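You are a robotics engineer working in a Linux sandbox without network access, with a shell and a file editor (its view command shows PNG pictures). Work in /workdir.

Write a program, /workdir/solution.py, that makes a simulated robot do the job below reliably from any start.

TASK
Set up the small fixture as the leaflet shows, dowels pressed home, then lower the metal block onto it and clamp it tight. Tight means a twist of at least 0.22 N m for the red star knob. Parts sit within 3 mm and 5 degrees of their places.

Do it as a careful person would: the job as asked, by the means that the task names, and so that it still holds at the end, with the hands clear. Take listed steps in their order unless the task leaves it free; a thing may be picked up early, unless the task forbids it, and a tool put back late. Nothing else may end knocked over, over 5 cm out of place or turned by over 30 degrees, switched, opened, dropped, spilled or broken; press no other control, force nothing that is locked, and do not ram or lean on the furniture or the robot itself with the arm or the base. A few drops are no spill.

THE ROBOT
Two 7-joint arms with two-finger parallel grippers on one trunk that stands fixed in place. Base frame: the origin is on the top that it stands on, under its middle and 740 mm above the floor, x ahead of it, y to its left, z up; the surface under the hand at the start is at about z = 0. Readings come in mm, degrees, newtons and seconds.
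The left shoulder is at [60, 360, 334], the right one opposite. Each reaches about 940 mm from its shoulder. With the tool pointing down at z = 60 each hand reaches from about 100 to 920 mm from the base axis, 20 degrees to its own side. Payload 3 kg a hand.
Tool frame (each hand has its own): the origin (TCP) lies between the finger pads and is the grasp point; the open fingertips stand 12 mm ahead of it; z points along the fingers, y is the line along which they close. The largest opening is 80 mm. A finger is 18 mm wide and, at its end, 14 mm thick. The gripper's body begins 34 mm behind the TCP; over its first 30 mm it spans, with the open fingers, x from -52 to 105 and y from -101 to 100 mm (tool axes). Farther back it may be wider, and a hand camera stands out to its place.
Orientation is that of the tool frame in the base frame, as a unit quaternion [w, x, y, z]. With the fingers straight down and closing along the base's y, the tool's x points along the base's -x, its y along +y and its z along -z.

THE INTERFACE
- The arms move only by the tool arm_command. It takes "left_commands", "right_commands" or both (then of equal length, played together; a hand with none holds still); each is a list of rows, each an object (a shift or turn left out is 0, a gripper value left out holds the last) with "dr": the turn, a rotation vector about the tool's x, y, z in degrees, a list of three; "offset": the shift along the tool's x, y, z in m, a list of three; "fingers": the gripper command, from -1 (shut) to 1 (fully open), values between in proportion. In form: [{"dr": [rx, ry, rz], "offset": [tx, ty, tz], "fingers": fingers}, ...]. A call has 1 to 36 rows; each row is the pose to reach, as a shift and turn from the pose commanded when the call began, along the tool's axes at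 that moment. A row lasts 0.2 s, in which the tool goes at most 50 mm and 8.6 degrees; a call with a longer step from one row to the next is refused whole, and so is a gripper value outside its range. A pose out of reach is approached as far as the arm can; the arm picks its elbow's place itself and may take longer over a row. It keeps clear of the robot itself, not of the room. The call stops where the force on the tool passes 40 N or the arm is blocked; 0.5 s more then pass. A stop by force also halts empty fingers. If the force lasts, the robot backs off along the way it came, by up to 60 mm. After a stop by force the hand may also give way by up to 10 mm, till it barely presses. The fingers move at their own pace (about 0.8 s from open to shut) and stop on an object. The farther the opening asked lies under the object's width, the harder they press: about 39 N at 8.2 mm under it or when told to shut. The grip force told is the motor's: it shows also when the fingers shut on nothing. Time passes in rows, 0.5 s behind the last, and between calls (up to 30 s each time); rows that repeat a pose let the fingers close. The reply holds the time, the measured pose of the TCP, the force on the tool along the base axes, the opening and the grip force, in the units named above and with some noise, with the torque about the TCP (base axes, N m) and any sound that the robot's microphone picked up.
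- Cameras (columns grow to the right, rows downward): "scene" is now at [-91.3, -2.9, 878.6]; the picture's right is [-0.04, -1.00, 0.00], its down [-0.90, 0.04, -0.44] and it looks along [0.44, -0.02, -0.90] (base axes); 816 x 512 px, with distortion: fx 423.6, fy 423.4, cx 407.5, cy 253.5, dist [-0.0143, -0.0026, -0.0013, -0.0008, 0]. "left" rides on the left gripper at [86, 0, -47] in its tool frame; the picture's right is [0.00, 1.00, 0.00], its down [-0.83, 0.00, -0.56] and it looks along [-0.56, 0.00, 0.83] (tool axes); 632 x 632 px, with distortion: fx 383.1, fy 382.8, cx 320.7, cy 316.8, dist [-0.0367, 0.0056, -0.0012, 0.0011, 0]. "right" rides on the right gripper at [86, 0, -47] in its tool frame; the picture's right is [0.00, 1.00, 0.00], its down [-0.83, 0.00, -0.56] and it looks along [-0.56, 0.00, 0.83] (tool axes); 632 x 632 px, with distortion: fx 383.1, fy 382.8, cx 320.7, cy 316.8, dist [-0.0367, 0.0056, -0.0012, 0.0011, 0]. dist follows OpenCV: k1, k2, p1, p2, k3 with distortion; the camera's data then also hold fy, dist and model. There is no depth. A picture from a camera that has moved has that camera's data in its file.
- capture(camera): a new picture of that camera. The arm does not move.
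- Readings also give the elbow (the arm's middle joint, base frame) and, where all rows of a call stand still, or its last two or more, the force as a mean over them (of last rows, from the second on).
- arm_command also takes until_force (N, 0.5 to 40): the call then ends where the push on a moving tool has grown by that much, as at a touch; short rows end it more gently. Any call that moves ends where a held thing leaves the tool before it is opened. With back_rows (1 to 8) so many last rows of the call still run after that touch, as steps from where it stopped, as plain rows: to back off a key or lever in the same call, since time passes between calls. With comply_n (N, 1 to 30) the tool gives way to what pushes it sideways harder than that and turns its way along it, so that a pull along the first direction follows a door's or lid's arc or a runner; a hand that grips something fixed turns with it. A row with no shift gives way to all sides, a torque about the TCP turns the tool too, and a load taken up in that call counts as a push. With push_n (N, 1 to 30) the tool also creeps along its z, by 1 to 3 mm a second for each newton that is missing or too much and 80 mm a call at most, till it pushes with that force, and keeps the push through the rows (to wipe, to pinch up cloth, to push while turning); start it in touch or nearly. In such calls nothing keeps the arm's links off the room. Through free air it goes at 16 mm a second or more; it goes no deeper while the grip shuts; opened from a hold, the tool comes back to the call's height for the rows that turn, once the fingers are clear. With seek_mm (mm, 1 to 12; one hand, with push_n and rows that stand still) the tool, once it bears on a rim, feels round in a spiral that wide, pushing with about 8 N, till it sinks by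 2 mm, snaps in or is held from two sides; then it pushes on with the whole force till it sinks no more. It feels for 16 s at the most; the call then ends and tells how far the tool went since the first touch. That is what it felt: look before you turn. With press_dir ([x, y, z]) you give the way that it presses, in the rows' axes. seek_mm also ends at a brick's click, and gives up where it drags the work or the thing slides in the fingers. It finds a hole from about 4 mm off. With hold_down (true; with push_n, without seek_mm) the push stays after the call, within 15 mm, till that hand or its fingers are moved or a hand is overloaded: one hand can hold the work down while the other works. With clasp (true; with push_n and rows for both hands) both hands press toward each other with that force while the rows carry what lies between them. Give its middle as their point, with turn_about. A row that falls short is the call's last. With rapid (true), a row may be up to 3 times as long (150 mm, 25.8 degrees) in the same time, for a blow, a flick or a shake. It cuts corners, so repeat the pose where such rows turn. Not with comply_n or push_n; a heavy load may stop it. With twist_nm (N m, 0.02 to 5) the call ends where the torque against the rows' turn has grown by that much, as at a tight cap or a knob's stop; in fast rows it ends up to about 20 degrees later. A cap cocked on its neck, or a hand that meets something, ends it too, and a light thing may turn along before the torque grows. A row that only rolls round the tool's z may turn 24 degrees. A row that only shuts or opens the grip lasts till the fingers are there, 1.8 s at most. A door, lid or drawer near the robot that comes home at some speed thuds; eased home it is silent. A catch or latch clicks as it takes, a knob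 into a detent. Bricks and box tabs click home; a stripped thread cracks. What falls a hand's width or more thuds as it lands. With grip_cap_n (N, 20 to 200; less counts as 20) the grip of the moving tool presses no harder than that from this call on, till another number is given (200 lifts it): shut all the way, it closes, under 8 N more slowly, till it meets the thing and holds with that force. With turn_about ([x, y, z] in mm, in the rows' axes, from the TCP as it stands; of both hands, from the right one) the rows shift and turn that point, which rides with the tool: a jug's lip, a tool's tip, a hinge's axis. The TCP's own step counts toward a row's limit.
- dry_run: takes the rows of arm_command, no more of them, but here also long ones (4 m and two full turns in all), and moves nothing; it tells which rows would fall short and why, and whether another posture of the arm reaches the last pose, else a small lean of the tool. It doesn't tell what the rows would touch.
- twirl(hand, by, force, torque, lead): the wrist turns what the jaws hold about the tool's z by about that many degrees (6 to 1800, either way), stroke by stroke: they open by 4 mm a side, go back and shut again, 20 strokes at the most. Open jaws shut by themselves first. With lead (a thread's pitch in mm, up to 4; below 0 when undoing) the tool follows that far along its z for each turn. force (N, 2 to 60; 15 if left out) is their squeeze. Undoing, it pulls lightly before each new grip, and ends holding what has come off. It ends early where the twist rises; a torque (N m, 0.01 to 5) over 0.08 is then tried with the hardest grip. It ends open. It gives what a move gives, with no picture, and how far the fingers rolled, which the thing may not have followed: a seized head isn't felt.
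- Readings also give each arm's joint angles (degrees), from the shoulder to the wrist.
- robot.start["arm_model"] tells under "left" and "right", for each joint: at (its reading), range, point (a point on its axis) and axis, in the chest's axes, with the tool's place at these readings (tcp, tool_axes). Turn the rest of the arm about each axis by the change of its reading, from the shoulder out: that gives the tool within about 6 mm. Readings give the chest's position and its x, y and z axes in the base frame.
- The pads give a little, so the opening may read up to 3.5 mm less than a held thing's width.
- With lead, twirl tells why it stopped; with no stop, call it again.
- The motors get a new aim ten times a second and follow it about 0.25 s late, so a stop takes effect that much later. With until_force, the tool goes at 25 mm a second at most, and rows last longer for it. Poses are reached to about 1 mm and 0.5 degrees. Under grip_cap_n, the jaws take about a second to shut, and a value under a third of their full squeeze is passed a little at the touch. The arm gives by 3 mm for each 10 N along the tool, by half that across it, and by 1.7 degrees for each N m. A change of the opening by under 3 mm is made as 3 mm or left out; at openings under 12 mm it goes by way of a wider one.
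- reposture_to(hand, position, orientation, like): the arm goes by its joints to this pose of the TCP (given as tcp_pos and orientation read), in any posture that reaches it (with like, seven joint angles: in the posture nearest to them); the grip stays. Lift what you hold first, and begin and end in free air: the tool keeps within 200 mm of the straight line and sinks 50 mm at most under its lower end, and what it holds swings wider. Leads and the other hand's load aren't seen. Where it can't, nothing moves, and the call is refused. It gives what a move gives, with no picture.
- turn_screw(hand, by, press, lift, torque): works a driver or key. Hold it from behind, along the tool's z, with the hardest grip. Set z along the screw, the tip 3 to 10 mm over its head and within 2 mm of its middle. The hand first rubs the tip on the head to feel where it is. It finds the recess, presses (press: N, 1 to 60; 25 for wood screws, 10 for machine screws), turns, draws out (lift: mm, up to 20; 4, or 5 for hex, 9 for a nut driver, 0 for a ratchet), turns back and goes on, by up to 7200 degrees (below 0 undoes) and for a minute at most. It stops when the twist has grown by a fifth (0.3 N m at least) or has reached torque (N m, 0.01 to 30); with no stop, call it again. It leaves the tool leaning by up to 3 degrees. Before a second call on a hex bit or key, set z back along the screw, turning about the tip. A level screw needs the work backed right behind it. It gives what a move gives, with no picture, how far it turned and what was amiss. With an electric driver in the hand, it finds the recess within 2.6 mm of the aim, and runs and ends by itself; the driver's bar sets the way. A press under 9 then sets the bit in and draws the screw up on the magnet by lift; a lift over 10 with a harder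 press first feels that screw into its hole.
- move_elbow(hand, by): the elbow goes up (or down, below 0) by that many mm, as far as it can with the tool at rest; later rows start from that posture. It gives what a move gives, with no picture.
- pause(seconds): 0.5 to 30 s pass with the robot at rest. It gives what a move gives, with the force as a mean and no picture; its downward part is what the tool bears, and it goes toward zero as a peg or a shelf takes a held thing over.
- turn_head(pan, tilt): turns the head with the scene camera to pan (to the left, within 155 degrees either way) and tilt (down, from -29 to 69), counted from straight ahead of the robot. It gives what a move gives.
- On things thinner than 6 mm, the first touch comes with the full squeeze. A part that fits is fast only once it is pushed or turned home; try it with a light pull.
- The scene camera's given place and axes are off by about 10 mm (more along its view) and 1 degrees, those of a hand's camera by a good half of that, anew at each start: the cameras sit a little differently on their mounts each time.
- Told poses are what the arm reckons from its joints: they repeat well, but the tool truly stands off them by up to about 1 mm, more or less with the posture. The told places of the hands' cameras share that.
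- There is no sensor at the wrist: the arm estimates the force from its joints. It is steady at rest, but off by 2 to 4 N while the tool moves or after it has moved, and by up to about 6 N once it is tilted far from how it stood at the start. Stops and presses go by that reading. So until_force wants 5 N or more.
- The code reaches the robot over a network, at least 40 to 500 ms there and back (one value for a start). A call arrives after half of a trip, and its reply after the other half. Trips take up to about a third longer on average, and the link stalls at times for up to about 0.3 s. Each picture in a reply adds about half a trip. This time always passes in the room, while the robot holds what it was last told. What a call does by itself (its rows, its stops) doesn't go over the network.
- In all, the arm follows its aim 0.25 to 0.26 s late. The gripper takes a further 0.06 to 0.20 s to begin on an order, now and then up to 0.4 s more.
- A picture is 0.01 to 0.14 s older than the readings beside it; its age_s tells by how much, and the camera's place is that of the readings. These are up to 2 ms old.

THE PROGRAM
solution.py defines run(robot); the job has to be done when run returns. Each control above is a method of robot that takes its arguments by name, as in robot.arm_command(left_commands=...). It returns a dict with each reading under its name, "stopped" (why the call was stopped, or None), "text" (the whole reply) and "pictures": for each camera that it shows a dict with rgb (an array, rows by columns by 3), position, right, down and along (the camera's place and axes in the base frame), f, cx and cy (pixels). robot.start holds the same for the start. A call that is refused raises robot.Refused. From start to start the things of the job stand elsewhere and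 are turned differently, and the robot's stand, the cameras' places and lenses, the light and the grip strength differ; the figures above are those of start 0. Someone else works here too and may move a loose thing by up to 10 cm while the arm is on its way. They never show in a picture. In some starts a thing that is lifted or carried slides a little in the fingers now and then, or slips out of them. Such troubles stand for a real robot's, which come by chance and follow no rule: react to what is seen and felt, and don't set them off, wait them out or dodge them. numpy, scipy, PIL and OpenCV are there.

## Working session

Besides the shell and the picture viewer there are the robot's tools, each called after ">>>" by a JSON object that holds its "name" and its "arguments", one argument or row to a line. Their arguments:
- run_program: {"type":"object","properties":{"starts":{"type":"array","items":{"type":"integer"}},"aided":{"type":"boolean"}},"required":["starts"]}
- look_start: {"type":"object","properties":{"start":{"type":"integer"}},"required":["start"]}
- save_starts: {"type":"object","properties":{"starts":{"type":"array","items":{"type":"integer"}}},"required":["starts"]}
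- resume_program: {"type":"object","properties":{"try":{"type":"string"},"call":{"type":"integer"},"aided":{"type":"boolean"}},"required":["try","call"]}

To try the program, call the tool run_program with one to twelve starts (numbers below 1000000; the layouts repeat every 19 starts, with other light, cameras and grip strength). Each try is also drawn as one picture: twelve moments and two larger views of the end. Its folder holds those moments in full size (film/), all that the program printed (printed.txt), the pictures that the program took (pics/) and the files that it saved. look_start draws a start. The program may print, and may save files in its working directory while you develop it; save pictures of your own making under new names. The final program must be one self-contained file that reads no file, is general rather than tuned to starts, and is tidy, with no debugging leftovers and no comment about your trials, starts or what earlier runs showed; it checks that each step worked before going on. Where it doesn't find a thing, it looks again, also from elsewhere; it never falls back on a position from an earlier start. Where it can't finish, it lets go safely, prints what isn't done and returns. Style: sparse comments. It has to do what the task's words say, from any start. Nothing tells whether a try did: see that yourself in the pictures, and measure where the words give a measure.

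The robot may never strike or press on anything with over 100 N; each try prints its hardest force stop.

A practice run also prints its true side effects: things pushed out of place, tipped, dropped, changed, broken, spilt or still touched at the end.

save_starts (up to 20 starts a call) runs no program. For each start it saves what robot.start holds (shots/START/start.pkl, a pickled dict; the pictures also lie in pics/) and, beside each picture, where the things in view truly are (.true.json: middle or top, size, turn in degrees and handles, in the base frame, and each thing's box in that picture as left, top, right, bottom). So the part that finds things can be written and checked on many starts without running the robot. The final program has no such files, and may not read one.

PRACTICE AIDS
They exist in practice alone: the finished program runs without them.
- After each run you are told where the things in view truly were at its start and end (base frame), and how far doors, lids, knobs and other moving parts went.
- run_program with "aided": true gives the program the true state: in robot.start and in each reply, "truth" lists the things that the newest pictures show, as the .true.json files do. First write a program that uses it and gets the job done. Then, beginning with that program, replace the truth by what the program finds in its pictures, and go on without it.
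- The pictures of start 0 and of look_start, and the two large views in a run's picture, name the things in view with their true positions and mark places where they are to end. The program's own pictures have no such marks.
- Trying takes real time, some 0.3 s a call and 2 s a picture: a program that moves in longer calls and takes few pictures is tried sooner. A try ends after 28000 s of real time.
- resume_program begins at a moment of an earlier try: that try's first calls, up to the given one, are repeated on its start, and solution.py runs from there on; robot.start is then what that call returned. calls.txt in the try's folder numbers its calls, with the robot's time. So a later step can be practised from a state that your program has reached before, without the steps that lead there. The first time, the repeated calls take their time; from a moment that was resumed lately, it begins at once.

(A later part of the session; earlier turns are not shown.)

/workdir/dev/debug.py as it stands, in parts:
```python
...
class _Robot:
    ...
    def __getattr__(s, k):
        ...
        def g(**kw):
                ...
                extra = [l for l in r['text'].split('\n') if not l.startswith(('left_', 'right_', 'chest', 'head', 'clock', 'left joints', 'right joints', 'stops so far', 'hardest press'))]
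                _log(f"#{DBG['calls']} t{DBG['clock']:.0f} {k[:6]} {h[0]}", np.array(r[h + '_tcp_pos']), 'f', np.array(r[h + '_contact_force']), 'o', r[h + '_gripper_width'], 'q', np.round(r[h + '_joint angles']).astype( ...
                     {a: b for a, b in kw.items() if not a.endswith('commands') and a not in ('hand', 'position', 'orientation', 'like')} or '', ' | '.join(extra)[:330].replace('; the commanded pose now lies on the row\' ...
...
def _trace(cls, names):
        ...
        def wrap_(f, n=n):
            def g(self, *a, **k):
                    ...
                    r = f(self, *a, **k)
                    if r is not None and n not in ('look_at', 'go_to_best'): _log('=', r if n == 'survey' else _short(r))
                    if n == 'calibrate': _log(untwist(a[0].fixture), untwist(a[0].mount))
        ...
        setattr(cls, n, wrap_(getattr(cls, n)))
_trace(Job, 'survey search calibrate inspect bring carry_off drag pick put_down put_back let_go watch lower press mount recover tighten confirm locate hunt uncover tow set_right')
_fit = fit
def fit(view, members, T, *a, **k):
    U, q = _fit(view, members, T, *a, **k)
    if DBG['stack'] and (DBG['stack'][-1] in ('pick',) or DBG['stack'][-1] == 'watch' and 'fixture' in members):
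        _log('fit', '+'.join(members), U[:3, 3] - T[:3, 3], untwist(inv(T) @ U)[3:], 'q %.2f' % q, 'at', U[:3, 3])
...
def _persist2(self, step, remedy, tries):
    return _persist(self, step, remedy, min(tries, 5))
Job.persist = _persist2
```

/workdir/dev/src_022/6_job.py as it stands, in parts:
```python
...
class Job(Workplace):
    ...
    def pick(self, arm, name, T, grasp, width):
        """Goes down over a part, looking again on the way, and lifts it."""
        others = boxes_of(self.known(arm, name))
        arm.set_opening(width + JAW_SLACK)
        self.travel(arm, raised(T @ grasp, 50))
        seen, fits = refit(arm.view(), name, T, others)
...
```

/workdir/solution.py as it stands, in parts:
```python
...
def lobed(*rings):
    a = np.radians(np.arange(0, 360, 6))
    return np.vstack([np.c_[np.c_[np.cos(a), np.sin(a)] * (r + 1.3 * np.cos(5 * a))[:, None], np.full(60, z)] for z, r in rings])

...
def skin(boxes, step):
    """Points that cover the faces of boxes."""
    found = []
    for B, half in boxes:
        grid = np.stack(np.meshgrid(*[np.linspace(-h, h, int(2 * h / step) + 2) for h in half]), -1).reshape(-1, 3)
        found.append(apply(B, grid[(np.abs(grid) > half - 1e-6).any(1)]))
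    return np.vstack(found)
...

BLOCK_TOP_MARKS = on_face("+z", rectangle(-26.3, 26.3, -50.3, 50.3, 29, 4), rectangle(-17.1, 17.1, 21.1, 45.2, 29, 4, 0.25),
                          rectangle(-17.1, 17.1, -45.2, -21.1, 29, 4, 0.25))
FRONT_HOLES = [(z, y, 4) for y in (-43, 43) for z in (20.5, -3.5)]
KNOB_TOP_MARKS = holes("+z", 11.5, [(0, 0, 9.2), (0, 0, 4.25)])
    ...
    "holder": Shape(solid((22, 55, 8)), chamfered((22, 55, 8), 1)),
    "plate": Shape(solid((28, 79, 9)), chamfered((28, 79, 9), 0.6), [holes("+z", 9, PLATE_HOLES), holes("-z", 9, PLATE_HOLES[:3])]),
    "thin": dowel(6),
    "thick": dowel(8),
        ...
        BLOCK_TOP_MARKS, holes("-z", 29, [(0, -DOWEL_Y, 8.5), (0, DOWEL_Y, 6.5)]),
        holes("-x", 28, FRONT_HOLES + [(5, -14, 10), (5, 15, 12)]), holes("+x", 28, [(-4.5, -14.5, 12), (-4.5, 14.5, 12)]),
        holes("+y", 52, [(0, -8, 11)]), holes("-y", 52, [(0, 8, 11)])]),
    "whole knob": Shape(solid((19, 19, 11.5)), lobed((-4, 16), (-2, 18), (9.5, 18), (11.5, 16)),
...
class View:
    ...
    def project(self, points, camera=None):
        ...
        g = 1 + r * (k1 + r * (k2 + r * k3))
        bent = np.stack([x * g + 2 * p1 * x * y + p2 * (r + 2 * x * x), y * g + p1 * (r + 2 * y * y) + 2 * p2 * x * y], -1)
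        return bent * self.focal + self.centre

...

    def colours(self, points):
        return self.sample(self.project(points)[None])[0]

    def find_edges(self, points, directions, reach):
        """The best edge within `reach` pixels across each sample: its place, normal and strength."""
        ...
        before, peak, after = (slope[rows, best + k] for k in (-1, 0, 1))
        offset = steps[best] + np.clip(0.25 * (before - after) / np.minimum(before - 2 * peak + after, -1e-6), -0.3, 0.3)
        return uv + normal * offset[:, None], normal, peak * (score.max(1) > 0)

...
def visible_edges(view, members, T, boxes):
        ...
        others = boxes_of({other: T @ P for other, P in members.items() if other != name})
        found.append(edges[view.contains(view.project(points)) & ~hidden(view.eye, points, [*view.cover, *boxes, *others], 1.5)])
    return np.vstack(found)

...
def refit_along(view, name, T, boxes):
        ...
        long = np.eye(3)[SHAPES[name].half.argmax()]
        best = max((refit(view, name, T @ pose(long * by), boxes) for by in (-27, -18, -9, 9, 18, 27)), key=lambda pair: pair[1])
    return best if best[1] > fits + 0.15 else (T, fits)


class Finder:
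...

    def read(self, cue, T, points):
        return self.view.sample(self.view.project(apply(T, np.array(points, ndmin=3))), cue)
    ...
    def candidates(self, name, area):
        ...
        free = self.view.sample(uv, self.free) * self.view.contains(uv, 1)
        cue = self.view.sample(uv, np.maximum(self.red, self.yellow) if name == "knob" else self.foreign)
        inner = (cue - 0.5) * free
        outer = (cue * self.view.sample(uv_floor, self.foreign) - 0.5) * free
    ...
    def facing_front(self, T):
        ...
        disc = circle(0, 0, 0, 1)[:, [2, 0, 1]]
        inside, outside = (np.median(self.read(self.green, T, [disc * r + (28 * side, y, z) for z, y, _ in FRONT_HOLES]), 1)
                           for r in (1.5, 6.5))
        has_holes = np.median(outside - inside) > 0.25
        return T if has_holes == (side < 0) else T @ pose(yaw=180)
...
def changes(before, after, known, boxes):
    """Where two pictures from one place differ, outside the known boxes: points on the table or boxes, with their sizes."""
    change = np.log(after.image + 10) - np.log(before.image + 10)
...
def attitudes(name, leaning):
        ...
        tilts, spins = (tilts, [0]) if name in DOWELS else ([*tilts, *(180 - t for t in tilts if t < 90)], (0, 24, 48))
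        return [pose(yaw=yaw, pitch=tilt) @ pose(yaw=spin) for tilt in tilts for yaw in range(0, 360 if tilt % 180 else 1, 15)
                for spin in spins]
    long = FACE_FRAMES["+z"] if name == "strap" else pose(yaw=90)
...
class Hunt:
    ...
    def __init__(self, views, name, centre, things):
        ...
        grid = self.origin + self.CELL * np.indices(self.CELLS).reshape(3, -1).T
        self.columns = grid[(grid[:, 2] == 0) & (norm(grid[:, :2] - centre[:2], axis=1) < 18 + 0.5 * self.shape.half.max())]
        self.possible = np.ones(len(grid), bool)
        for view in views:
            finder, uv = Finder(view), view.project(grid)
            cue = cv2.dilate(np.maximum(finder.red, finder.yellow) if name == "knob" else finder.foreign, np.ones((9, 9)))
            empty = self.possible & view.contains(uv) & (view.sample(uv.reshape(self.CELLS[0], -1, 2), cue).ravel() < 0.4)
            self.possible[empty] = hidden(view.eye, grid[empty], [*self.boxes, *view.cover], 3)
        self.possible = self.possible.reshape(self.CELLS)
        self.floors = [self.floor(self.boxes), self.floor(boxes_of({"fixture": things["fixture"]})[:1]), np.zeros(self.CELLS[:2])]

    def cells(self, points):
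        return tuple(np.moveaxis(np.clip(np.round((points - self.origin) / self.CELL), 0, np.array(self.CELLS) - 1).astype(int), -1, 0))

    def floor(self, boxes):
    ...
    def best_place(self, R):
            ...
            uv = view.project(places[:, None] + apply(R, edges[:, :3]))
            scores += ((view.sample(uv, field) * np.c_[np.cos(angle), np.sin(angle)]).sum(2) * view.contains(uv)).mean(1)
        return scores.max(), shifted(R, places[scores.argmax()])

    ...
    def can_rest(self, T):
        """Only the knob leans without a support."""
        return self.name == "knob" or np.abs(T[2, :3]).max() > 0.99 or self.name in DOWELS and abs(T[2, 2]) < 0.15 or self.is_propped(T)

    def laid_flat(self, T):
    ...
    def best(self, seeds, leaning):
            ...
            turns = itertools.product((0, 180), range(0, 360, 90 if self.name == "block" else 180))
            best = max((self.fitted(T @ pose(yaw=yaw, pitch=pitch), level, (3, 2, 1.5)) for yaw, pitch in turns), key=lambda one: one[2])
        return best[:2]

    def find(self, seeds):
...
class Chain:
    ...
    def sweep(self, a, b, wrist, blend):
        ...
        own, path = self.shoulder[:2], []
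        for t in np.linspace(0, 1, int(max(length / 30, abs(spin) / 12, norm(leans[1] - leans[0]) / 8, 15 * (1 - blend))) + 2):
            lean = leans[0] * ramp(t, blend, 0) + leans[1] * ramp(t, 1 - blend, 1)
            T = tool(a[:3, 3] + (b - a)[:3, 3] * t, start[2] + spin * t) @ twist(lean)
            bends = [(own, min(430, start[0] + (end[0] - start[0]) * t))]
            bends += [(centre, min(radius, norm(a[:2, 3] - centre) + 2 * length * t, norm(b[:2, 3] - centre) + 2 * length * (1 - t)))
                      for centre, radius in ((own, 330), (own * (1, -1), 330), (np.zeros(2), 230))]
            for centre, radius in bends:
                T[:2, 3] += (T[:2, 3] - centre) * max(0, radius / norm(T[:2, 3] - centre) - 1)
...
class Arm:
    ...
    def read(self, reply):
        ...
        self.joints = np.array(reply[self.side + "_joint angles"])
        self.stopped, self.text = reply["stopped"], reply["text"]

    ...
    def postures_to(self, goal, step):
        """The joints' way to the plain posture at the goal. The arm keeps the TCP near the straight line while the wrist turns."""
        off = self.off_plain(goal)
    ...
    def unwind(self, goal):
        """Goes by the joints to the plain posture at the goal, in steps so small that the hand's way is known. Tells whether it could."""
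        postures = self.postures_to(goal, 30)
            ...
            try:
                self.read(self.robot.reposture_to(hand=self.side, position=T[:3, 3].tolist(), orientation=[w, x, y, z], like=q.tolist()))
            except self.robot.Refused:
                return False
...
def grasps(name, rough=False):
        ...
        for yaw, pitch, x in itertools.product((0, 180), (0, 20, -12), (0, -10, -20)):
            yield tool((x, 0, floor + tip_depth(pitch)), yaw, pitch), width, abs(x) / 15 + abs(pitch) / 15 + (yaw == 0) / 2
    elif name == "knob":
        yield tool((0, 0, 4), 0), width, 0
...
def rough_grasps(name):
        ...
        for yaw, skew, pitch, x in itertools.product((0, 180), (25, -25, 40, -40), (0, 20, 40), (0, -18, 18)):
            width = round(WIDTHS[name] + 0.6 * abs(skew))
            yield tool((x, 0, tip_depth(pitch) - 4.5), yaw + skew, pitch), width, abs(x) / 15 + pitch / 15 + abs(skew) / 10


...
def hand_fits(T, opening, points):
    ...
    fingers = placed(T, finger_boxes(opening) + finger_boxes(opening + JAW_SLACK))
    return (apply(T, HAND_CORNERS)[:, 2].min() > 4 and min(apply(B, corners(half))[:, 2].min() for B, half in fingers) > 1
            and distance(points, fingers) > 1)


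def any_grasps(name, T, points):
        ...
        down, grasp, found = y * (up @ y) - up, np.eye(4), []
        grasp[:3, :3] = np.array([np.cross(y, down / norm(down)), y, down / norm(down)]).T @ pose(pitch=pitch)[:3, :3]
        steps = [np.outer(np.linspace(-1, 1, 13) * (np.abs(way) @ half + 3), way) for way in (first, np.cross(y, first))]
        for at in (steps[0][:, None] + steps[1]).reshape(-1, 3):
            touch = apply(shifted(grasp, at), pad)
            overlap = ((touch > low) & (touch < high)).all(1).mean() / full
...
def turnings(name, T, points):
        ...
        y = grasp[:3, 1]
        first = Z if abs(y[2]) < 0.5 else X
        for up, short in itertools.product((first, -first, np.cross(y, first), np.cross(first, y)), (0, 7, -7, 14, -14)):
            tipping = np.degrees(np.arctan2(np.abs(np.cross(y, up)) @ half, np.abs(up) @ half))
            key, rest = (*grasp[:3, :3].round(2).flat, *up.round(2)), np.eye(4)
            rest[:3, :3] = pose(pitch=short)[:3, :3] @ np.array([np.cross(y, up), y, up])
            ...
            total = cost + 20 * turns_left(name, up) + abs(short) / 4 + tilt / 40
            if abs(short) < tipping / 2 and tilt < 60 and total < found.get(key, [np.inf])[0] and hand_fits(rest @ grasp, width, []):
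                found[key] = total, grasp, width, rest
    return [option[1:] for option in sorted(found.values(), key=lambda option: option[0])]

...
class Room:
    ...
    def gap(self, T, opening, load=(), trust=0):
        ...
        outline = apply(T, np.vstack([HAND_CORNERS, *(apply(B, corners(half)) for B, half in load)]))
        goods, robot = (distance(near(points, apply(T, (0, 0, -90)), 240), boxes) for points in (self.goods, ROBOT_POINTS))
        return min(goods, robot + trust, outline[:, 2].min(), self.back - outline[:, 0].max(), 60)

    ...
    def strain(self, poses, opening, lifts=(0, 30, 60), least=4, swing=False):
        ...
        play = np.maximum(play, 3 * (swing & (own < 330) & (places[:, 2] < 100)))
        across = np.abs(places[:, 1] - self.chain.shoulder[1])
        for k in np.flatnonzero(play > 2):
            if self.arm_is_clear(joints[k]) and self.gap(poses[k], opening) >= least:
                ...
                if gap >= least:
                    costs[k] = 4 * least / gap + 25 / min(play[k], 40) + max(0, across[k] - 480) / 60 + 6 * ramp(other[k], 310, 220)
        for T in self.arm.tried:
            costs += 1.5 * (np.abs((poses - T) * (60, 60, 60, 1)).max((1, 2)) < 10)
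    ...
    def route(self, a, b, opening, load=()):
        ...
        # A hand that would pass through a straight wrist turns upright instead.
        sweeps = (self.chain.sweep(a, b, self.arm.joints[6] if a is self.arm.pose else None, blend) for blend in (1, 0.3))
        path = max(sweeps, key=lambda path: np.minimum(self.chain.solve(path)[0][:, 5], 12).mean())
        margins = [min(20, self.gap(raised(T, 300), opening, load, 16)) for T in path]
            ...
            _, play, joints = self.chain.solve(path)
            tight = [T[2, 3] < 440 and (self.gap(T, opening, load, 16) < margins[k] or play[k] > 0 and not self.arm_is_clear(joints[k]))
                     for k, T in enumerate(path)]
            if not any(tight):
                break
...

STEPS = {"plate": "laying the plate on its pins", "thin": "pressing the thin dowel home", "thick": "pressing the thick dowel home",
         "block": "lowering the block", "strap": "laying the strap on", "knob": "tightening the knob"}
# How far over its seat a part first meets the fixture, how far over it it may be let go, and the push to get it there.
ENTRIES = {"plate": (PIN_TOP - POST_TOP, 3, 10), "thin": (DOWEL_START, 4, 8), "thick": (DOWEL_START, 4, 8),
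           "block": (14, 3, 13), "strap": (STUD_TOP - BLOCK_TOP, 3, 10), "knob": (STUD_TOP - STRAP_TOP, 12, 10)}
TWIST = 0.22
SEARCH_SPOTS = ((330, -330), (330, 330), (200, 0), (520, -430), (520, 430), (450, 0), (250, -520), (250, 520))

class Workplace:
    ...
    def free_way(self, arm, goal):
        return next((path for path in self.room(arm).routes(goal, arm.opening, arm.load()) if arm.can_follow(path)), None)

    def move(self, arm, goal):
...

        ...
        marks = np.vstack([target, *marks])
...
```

```bash
cd /workdir && PYTHONPATH=dev python3 - <<'E'
from ed import *
# ---- geometry
sub(G,'''    return np.vstack([np.c_[np.c_[np.cos(a), np.sin(a)] * (r + 1.3 * np.cos(5 * a))[:, None], np.full(60, z)] for z, r in rings])''',
'''    rays = np.c_[np.cos(a), np.sin(a)]
    return np.vstack([np.c_[rays * (r + 1.3 * np.cos(5 * a))[:, None], np.full(60, z)] for z, r in rings])''')
sub(G,'''BLOCK_TOP_MARKS = on_face("+z", rectangle(-26.3, 26.3, -50.3, 50.3, 29, 4), rectangle(-17.1, 17.1, 21.1, 45.2, 29, 4, 0.25),
''','''BLOCK_TOP_MARKS = on_face("+z", rectangle(-26.3, 26.3, -50.3, 50.3, 29, 4),
                          rectangle(-17.1, 17.1, 21.1, 45.2, 29, 4, 0.25),
''')
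sub(G,'''chamfered((28, 79, 9), 0.6), [holes("+z", 9, PLATE_HOLES), holes''','''chamfered((28, 79, 9), 0.6),
                   [holes("+z", 9, PLATE_HOLES), holes''')
sub(G,'''(5, 15, 12)]), holes("+x", 28, [(-4.5, -14.5, 12), (-4.5, 14.5, 12)]),''','''(5, 15, 12)]),
        holes("+x", 28, [(-4.5, -14.5, 12), (-4.5, 14.5, 12)]),''')
# ---- camera
sub(C,'''        bent = np.stack([x * g + 2 * p1 * x * y + p2 * (r + 2 * x * x), y * g''','''        bent = np.stack([x * g + 2 * p1 * x * y + p2 * (r + 2 * x * x),
                         y * g''')
sub(C,'''    def colours(self, points):
        return self.sample(self.project(points)[None])[0]

''','')
sub(C,'''        offset = steps[best] + np.clip(0.25 * (before - after) / np.minimum(before - 2 * peak + after, -1e-6), -0.3, 0.3)
''','''        bend = np.minimum(before - 2 * peak + after, -1e-6)
        offset = steps[best] + np.clip(0.25 * (before - after) / bend, -0.3, 0.3)
''')
sub(C,'''        found.append(edges[view.contains(view.project(points)) & ~hidden(view.eye, points, [*view.cover, *boxes, *others], 1.5)])
''','''        covered = hidden(view.eye, points, [*view.cover, *boxes, *others], 1.5)
        found.append(edges[view.contains(view.project(points)) & ~covered])
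''')
# ---- search
sub(S,'''        best = max((refit(view, name, T @ pose(long * by), boxes) for by in (-27, -18, -9, 9, 18, 27)), key=lambda pair: pair[1])
''','''        best = max((refit(view, name, T @ pose(long * by), boxes) for by in (-27, -18, -9, 9, 18, 27)),
                   key=lambda pair: pair[1])
''')
sub(S,'''        found = []
        for score, T in self.candidates(name, area):
            if name != "fixture" or self.read(self.yellow, T, np.linspace((-34, -30, 10), (-34, 30, 10), 12)).mean() > 0.15:
''','''        found, label = [], np.linspace((-34, -30, 10), (-34, 30, 10), 12)
        for score, T in self.candidates(name, area):
            if name != "fixture" or self.read(self.yellow, T, label).mean() > 0.15:
''')
sub(S,'''        inside, outside = (np.median(self.read(self.green, T, [disc * r + (28 * side, y, z) for z, y, _ in FRONT_HOLES]), 1)
                           for r in (1.5, 6.5))
''','''        middles = np.array([(28 * side, y, z) for z, y, _ in FRONT_HOLES])
        inside, outside = (np.median(self.read(self.green, T, middles[:, None] + disc * r), 1) for r in (1.5, 6.5))
''')
sub(S,'''    """Where two pictures from one place differ, outside the known boxes: points on the table or boxes, with their sizes."""''',
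'''    """Where two pictures from one place differ, outside the known boxes: points on table or boxes, and sizes."""''')
sub(S,'''        return [pose(yaw=yaw, pitch=tilt) @ pose(yaw=spin) for tilt in tilts for yaw in range(0, 360 if tilt % 180 else 1, 15)
                for spin in spins]''','''        return [pose(yaw=yaw, pitch=tilt) @ pose(yaw=spin)
                for tilt in tilts for yaw in range(0, 360 if tilt % 180 else 1, 15) for spin in spins]''')
sub(S,'''        self.columns = grid[(grid[:, 2] == 0) & (norm(grid[:, :2] - centre[:2], axis=1) < 18 + 0.5 * self.shape.half.max())]
''','''        radius = 18 + 0.5 * self.shape.half.max()
        self.columns = grid[(grid[:, 2] == 0) & (norm(grid[:, :2] - centre[:2], axis=1) < radius)]
''')
sub(S,'''            cue = cv2.dilate(np.maximum(finder.red, finder.yellow) if name == "knob" else finder.foreign, np.ones((9, 9)))
            empty = self.possible & view.contains(uv) & (view.sample(uv.reshape(self.CELLS[0], -1, 2), cue).ravel() < 0.4)
''','''            cue = view.sample(uv.reshape(self.CELLS[0], -1, 2), cv2.dilate(finder.cue(name), np.ones((9, 9))))
            empty = self.possible & view.contains(uv) & (cue.ravel() < 0.4)
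''')
sub(S,'''        cue = self.view.sample(uv, np.maximum(self.red, self.yellow) if name == "knob" else self.foreign)
''','''        cue = self.view.sample(uv, self.cue(name))
''')
sub(S,'''    def read(self, cue, T, points):''','''    def cue(self, name):
        return np.maximum(self.red, self.yellow) if name == "knob" else self.foreign

    def read(self, cue, T, points):''')
sub(S,'''        self.floors = [self.floor(self.boxes), self.floor(boxes_of({"fixture": things["fixture"]})[:1]), np.zeros(self.CELLS[:2])]
''','''        base = boxes_of({"fixture": things["fixture"]})[:1]
        self.floors = [self.floor(self.boxes), self.floor(base), np.zeros(self.CELLS[:2])]
''')
sub(S,'''        return tuple(np.moveaxis(np.clip(np.round((points - self.origin) / self.CELL), 0, np.array(self.CELLS) - 1).astype(int), -1, 0))
''','''        indices = np.clip(np.round((points - self.origin) / self.CELL), 0, np.array(self.CELLS) - 1)
        return tuple(np.moveaxis(indices.astype(int), -1, 0))
''')
sub(S,'''            scores += ((view.sample(uv, field) * np.c_[np.cos(angle), np.sin(angle)]).sum(2) * view.contains(uv)).mean(1)
''','''            agreement = (view.sample(uv, field) * np.c_[np.cos(angle), np.sin(angle)]).sum(2)
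            scores += (agreement * view.contains(uv)).mean(1)
''')
sub(S,'''        return self.name == "knob" or np.abs(T[2, :3]).max() > 0.99 or self.name in DOWELS and abs(T[2, 2]) < 0.15 or self.is_propped(T)
''','''        flat = np.abs(T[2, :3]).max() > 0.99 or self.name in DOWELS and abs(T[2, 2]) < 0.15
        return flat or self.name == "knob" or self.is_propped(T)
''')
sub(S,'''            best = max((self.fitted(T @ pose(yaw=yaw, pitch=pitch), level, (3, 2, 1.5)) for yaw, pitch in turns), key=lambda one: one[2])
''','''            best = max((self.fitted(T @ pose(yaw=yaw, pitch=pitch), level, (3, 2, 1.5)) for yaw, pitch in turns),
                       key=lambda one: one[2])
''')
# ---- arm
sub(A,'''        for t in np.linspace(0, 1, int(max(length / 30, abs(spin) / 12, norm(leans[1] - leans[0]) / 8, 15 * (1 - blend))) + 2):
''','''        steps = max(length / 30, abs(spin) / 12, norm(leans[1] - leans[0]) / 8, 15 * (1 - blend))
        for t in np.linspace(0, 1, int(steps) + 2):
''')
sub(A,'''            bends += [(centre, min(radius, norm(a[:2, 3] - centre) + 2 * length * t, norm(b[:2, 3] - centre) + 2 * length * (1 - t)))
''','''            bends += [(centre, min(radius, norm(a[:2, 3] - centre) + 2 * length * t,
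                                   norm(b[:2, 3] - centre) + 2 * length * (1 - t)))
''')
sub(A,'''"""The joints' way to the plain posture at the goal. The arm keeps the TCP near the straight line while the wrist turns."""''',
'''"""The joints' way to the plain posture at the goal, with the TCP kept near the straight line."""''')
sub(A,'''"""Goes by the joints to the plain posture at the goal, in steps so small that the hand's way is known. Tells whether it could."""''',
'''"""Goes by the joints, in small steps, to the plain posture at the goal. Tells whether it could."""''')
sub(A,'''position=T[:3, 3].tolist(), orientation=[w, x, y, z], like=q.tolist()))''','''position=T[:3, 3].tolist(),
                                                  orientation=[w, x, y, z], like=q.tolist()))''')
sub(A,'''        self.stopped, self.text = reply["stopped"], reply["text"]''','''        self.stopped = reply["stopped"]''')
# ---- plan
sub(P,'''            yield tool((x, 0, floor + tip_depth(pitch)), yaw, pitch), width, abs(x) / 15 + abs(pitch) / 15 + (yaw == 0) / 2
''','''            cost = abs(x) / 15 + abs(pitch) / 15 + (yaw == 0) / 2
            yield tool((x, 0, floor + tip_depth(pitch)), yaw, pitch), width, cost
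''')
sub(P,'''            width = round(WIDTHS[name] + 0.6 * abs(skew))
            yield tool((x, 0, tip_depth(pitch) - 4.5), yaw + skew, pitch), width, abs(x) / 15 + pitch / 15 + abs(skew) / 10
''','''            width, cost = round(WIDTHS[name] + 0.6 * abs(skew)), abs(x) / 15 + pitch / 15 + abs(skew) / 10
            yield tool((x, 0, tip_depth(pitch) - 4.5), yaw + skew, pitch), width, cost
''')
sub(P,'''    return (apply(T, HAND_CORNERS)[:, 2].min() > 4 and min(apply(B, corners(half))[:, 2].min() for B, half in fingers) > 1
            and distance(points, fingers) > 1)
''','''    lowest = min(apply(B, corners(half))[:, 2].min() for B, half in fingers)
    return apply(T, HAND_CORNERS)[:, 2].min() > 4 and lowest > 1 and distance(points, fingers) > 1
''')
sub(P,'''        grasp[:3, :3] = np.array([np.cross(y, down / norm(down)), y, down / norm(down)]).T @ pose(pitch=pitch)[:3, :3]
        steps = [np.outer(np.linspace(-1, 1, 13) * (np.abs(way) @ half + 3), way) for way in (first, np.cross(y, first))]
''','''        grasp[:3, :3] = np.array([np.cross(y, down / norm(down)), y, down / norm(down)]).T @ pose(pitch=pitch)[:3, :3]
        ways = first, np.cross(y, first)
        steps = [np.outer(np.linspace(-1, 1, 13) * (np.abs(way) @ half + 3), way) for way in ways]
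''')
sub(P,'''        first = Z if abs(y[2]) < 0.5 else X
        for up, short in itertools.product((first, -first, np.cross(y, first), np.cross(first, y)), (0, 7, -7, 14, -14)):
''','''        first = Z if abs(y[2]) < 0.5 else X
        ups = first, -first, np.cross(y, first), np.cross(first, y)
        for up, short in itertools.product(ups, (0, 7, -7, 14, -14)):
''')
sub(P,'''found.get(key, [np.inf])[0] and hand_fits(rest @ grasp, width, []):
''','''found.get(key, [np.inf])[0]
                    and hand_fits(rest @ grasp, width, [])):
''')
sub(P,"if abs(short) < tipping / 2 and","if (abs(short) < tipping / 2 and")
sub(P,'''        goods, robot = (distance(near(points, apply(T, (0, 0, -90)), 240), boxes) for points in (self.goods, ROBOT_POINTS))
''','''        middle = apply(T, (0, 0, -90))
        goods, robot = (distance(near(points, middle, 240), boxes) for points in (self.goods, ROBOT_POINTS))
''')
sub(P,'''                    costs[k] = 4 * least / gap + 25 / min(play[k], 40) + max(0, across[k] - 480) / 60 + 6 * ramp(other[k], 310, 220)
''','''                    costs[k] = 4 * least / gap + 25 / min(play[k], 40) + crossing[k]
''')
sub(P,'''        across = np.abs(places[:, 1] - self.chain.shoulder[1])
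''','''        crossing = np.maximum(0, np.abs(places[:, 1] - self.chain.shoulder[1]) - 480) / 60 + 6 * ramp(other, 310, 220)
''')
sub(P,'''        sweeps = (self.chain.sweep(a, b, self.arm.joints[6] if a is self.arm.pose else None, blend) for blend in (1, 0.3))
''','''        wrist = self.arm.joints[6] if a is self.arm.pose else None
        sweeps = (self.chain.sweep(a, b, wrist, blend) for blend in (1, 0.3))
''')
sub(P,'''            tight = [T[2, 3] < 440 and (self.gap(T, opening, load, 16) < margins[k] or play[k] > 0 and not self.arm_is_clear(joints[k]))
''','''            tight = [T[2, 3] < 440 and (self.gap(T, opening, load, 16) < margins[k]
                                        or play[k] > 0 and not self.arm_is_clear(joints[k]))
''')
# ---- job
sub(J,'''STEPS = {"plate": "laying the plate on its pins", "thin": "pressing the thin dowel home", "thick": "pressing the thick dowel home",
         "block": "lowering the block", "strap": "laying the strap on", "knob": "tightening the knob"}
''','''STEPS = {"plate": "laying the plate on its pins", "thin": "pressing the thin dowel home",
         "thick": "pressing the thick dowel home", "block": "lowering the block", "strap": "laying the strap on",
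         "knob": "tightening the knob"}
''')
sub(J,'''        return next((path for path in self.room(arm).routes(goal, arm.opening, arm.load()) if arm.can_follow(path)), None)
''','''        return next(filter(arm.can_follow, self.room(arm).routes(goal, arm.opening, arm.load())), None)
''')
sub(J,'''    def look_at(self, target, marks=(), pitches=(30, 15, 45, 0), yaws=range(0, 360, 30), span=210, arms=None, without=()):
''','''    def look_at(self, target, marks=(), pitches=(30, 15, 45, 0), yaws=range(0, 360, 30), span=210, arms=None,
                without=()):
''')
sub(J,'''        costs = [20 * hidden((T @ CAMERA)[:3, 3], marks, boxes, 2).mean() + k // len(yaws) / 2 for k, T in enumerate(poses)]
''','''        costs = [20 * hidden((T @ CAMERA)[:3, 3], marks, boxes, 2).mean() + k // len(yaws) / 2
                 for k, T in enumerate(poses)]
''')
sub(J,'''        for yaw, pitch, span in ((0, 30, 280), (45, 15, 280), (-90, 0, 260), (-135, 15, 280), (-45, 10, 260), (-180, 30, 280)):
            try:
                _, view = self.look_at(apply(guess, (31, 0, 10)), (), (pitch,), [heading(guess) + yaw * arm.outward], span, [arm],
                                       ["fixture"])
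''','''        for yaw, pitch, span in FIXTURE_VIEWS:
            try:
                _, view = self.look_at(apply(guess, (31, 0, 10)), (), (pitch,), [heading(guess) + yaw * arm.outward],
                                       span, [arm], ["fixture"])
''')
sub(J,'''SEARCH_SPOTS =''','''FIXTURE_VIEWS = ((0, 30, 280), (45, 15, 280), (-90, 0, 260), (-135, 15, 280), (-45, 10, 260), (-180, 30, 280))
SEARCH_SPOTS =''')
sub(J,'''"""Looks at a spot from three sides for a part in any attitude. Gives the likeliest pose and the share that fits."""''',
'''"""Looks at a spot from three sides for a part in any attitude. Gives a pose and the share that fits."""''')
sub(J,'''        known = [B for things in (stood, stand) for other, T in things.items() for B in boxes_of({other: T}) if other != "fixture"]
''','''        known = [B for other, T in (*stood.items(), *stand.items()) if other != "fixture" for B in boxes_of({other: T})]
''')
sub(J,'''        for spot, _ in sorted(found, key=lambda pair: abs(np.log(pair[1] / size)) + norm(pair[0] - fixture[:3, 3]) / 300)[:3]:
            yield spot
''','''        found = sorted(found, key=lambda pair: abs(np.log(pair[1] / size)) + norm(pair[0] - fixture[:3, 3]) / 300)
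        yield from (spot for spot, _ in found[:3])
''')
sub(J,'''        """Finds a part that has fallen. A dowel mirrors the mat, so a weak match counts if the next spot has none better."""
        seeds = [self.things["fixture"] @ raised(SEATS[name], 3)] + [T for other, T in self.things.items() if other == name]
''','''        """Finds a fallen part. A dowel mirrors the mat, so a weak match counts if the next spot has none better."""
        seeds = [self.things["fixture"] @ raised(SEATS[name], 3)] + ([self.things[name]] if name in self.things else [])
''')
sub(J,'''                strain = self.room(arm, name).strain([T @ way[2] for way, T in some], width + JAW_SLACK, swing=ways[0][4] is None)
''','''                strain = self.room(arm, name).strain([T @ way[2] for way, T in some], width + JAW_SLACK,
                                                     swing=ways[0][4] is None)
''')
sub(J,'''"""Whether the arm can go for the part and take it from T to the goal, rising no more than so much on the way."""''',
'''"""Whether the arm can go for the part and take it from T to the goal, rising no more than `rise`."""''')
sub(J,'''        return (max(P[2, 3] for P in on) < max(start[2, 3], end[2, 3]) + rise and (not plain or arm.chain.solve(on)[1].min() > 2)
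''','''        return (max(P[2, 3] for P in on) < max(start[2, 3], end[2, 3]) + rise
                and (not plain or arm.chain.solve(on)[1].min() > 2)
''')
sub(J,'''                for strain, goal, *_ in self.picks(name, alike(name, place), [(0, arm, squared(name, grasp), width, None)])[:1]:
''','''                way = 0, arm, squared(name, grasp), width, None
                for strain, goal, *_ in self.picks(name, alike(name, place), [way])[:1]:
''')
sub(J,'''                later = {id(goal): cost for cost, goal, *_ in self.picks(name, [pick[1] for pick in found], onward[side])[::-1]}
                found.sort(key=lambda pick: pick[0] + later.get(id(pick[1]), 20) + norm(pick[1][:3, 3] - T[:3, 3]) / 100)
''','''                next_picks = self.picks(name, [pick[1] for pick in found], onward[side])
                later = {id(goal): cost for cost, goal, *_ in next_picks[::-1]}
                found.sort(key=lambda pick: pick[0] + later.get(id(pick[1]), 20) + norm((pick[1] - T)[:3, 3]) / 100)
''')
sub(J,'''        return (norm(off[:2, 3]) < 2.5 and -3 < off[2, 3] < (13 if name in ROUND else 2) and upright > np.cos(np.radians(5))
                and (name in ROUND or angle_between(off[:3, 0], X) < 4))''','''        return (norm(off[:2, 3]) < 2.5 and -3 < off[2, 3] < (13 if name in ROUND else 2)
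                and upright > np.cos(np.radians(5)) and (name in ROUND or angle_between(off[:3, 0], X) < 4))''')
sub(J,'''            helpful = itertools.takewhile(lambda move: turns_left(name, move[4][2, :3]) < max(1, turns_left(name, T[2, :3])), helpful)
''','''            left = max(1, turns_left(name, T[2, :3]))
            helpful = itertools.takewhile(lambda move: turns_left(name, move[4][2, :3]) < left, helpful)
''')
sub(J,'''        covered = name in DOWELS and "plate" in self.members and norm((T - self.things["fixture"])[:3, 3]) < 125 and T[2, 3] < POST_TOP
        if not covered:
''','''        on_base = norm((T - self.things["fixture"])[:3, 3]) < 125 and T[2, 3] < POST_TOP
        if not (on_base and name in DOWELS and "plate" in self.members):
''')
sub(J,'''                    found += [(length / 60 + pick[0], way) for pick in self.picks(name, alike(name, shifted(T, way)), rough)[:1]]
''','''                    picks = self.picks(name, alike(name, shifted(T, way)), rough)
                    found += [(length / 60 + pick[0], way) for pick in picks[:1]]
''')
sub(J,'''                strain = np.max([room.strain([shifted(P, way * t) for P in some], 0, swing=True) for t in np.linspace(0, 1, 6)], 0)
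''','''                strain = np.max([room.strain([shifted(P, way * t) for P in some], 0, swing=True)
                                 for t in np.linspace(0, 1, 6)], 0)
''')
sub(J,'''                self.make_way(room.arm)
                if room.arm.can_follow(self.room(room.arm).route(room.arm.pose, raised(P, 25), 0), [P, shifted(P, way)]):
                    self.tow(room.arm, name, P, way)
''','''                arm = room.arm
                self.make_way(arm)
                if arm.can_follow(self.room(arm).route(arm.pose, raised(P, 25), 0), [P, shifted(P, way)]):
                    self.tow(arm, name, P, way)
''')
sub(J,'''        if not (arm.follow([raised(T @ grasp, 22)], 10, until_force=10) and arm.follow([raised(T @ grasp, 5)], 4, until_force=10)
                and arm.follow([T @ grasp], 3, until_force=10)):
''','''        if not all(arm.follow([raised(T @ grasp, z)], step, until_force=10) for z, step in ((22, 10), (5, 4), (0, 3))):
''')
sub(J,'''"""Returns the held part to where it lay. One that is not seen in the fingers may hang down, and is carried high."""''',
'''"""Returns the held part to where it lay. One that is not seen in the fingers may hang down, and goes high."""''')
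sub(J,'''        T, fits = max((fit([view], alone(name), fixture @ raised(seat, lift), [2, 2, 4, 1, 1, 1], boxes_of(self.known(arm, name)))
''','''        others = boxes_of(self.known(arm, name))
        T, fits = max((fit([view], alone(name), fixture @ raised(seat, lift), [2, 2, 4, 1, 1, 1], others)
''')
sub(J,'''"""Turns the knob in small steps, till the twist is at the limit or the pads have ridden over a lobe. Gives its peak."""''',
'''"""Turns the knob in small steps till the twist is at the limit or the pads pass a lobe. Gives its peak."""''')
sub(J,'''        print("watch", round(fits, 2))
''','')
sub(J,'''                    print("short", round(short, 1))
''','')
sub(J,'''        print("check", name, T[:3, 3] - seat[:3, 3], round(angle_between(T[:3, 2], seat[:3, 2]), 1), round(fits, 2))
''','')
sub(J,'''        print("twists", round(rest * 100), np.round(np.array(twists[2:]) * 100))
''','')
# debug build re-adds the logs
D='/workdir/dev/debug.py'
sub(D,"locate hunt uncover tow set_right')","locate hunt uncover tow set_right find_grip measure turn_on')")
sub(D,"'o', r[h + '_gripper_width'], 'q'","*(['mz', r[h + '_moment'][2]] if 'turn_on' in DBG['stack'] else []), 'o', r[h + '_gripper_width'], 'q'")
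sub(D,"if r is not None and n not in","if n in ('measure', 'turn_on') or n == 'find_grip' and not r: _log('PRINT', n, _short(r))\n                    elif r is not None and n not in")
sub(D,"DBG['stack'][-1] == 'watch' and 'fixture' in members","DBG['stack'][-1] == 'measure' or DBG['stack'][-1] == 'watch' and 'fixture' in members")
sub(D,"return _persist(self, step, remedy, min(tries, 5))","return _persist(self, step, remedy, min(tries, 7))")
E
dev/mk.sh && awk 'length>120 {print FILENAME":"FNR": "$0}' src/*.py; grep -n "print" solution.py; grep -n "\.text\|colours" dev/debug.py dev/*.py | head; wc solution.py
```

```text
1914:                print("Trouble:", trouble)
1937:        print("Not done: " + ", ".join(STEPS[name] for name in to_do) if to_do else "Done: the block is clamped.")
dev/exp1.py:24:    a.set_opening(0); say(a, 'shut'); print(a.text)
dev/exp1.py:27:    a.follow([raised(a.pose, 40)], step=10, settle=3); say(a, 'lift'); print(a.text)
dev/exp1.py:37:    a.follow([raised(S, -3) @ inv(grip)], step=2, until_force=12); say(a, 'seat'); print(untwist(inv(S) @ a.pose @ grip)); print(a.text)
dev/exp2.py:33:            print(a.text); raise Trouble('travel')
dev/exp2.py:68:        a.set_opening(0); say(a, 'shut'); print([l for l in a.text.split('\n') if a.side + '_gr' in l or '_' not in l.split(':')[0]][1:-4])
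dev/exp2a.py:16:        a.read(robot.twirl(hand=a.side, by=720, force=20, torque=0.35, lead=1.25)); print(a.text.split('right_tcp' if a.side == 'left' else 'zzz')[0]); snap(a, 'twirl')
dev/exp_common.py:30:    if not ok: print('TRAVEL FAILED', arm.text)
dev/t45.py:11:        if n==2 and abs(heading(T))<20: print(np.log(v.colours(apply(U,np.linspace((-34,-30,10),(-34,30,10),12)))+6)@np.array([[0,1],[1,-1],[-1,0]]),np.log(v.colours(apply(U,np.linspace((-20,-30,10),(-20,30,10),3)))+6)@np.array([[0,1],[1,-1],[-1,0]]))
dev/t47.py:13:        g=np.median(np.log(v.colours(apply(P,[(x,y,10) for x in(-10,10,30) for y in(-35,-20,20,35)]))+6),0)
dev/t47.py:14:        y=np.median(np.log(v.colours(apply(P,[(-34,y,10) for y in range(-25,26,5)]))+6),0)
 1941 12484 98971 solution.py
```

```bash
cd /workdir && dev/mk.sh dev/debug.py && cp -r src dev/src_040
```

```text
(no output)
```

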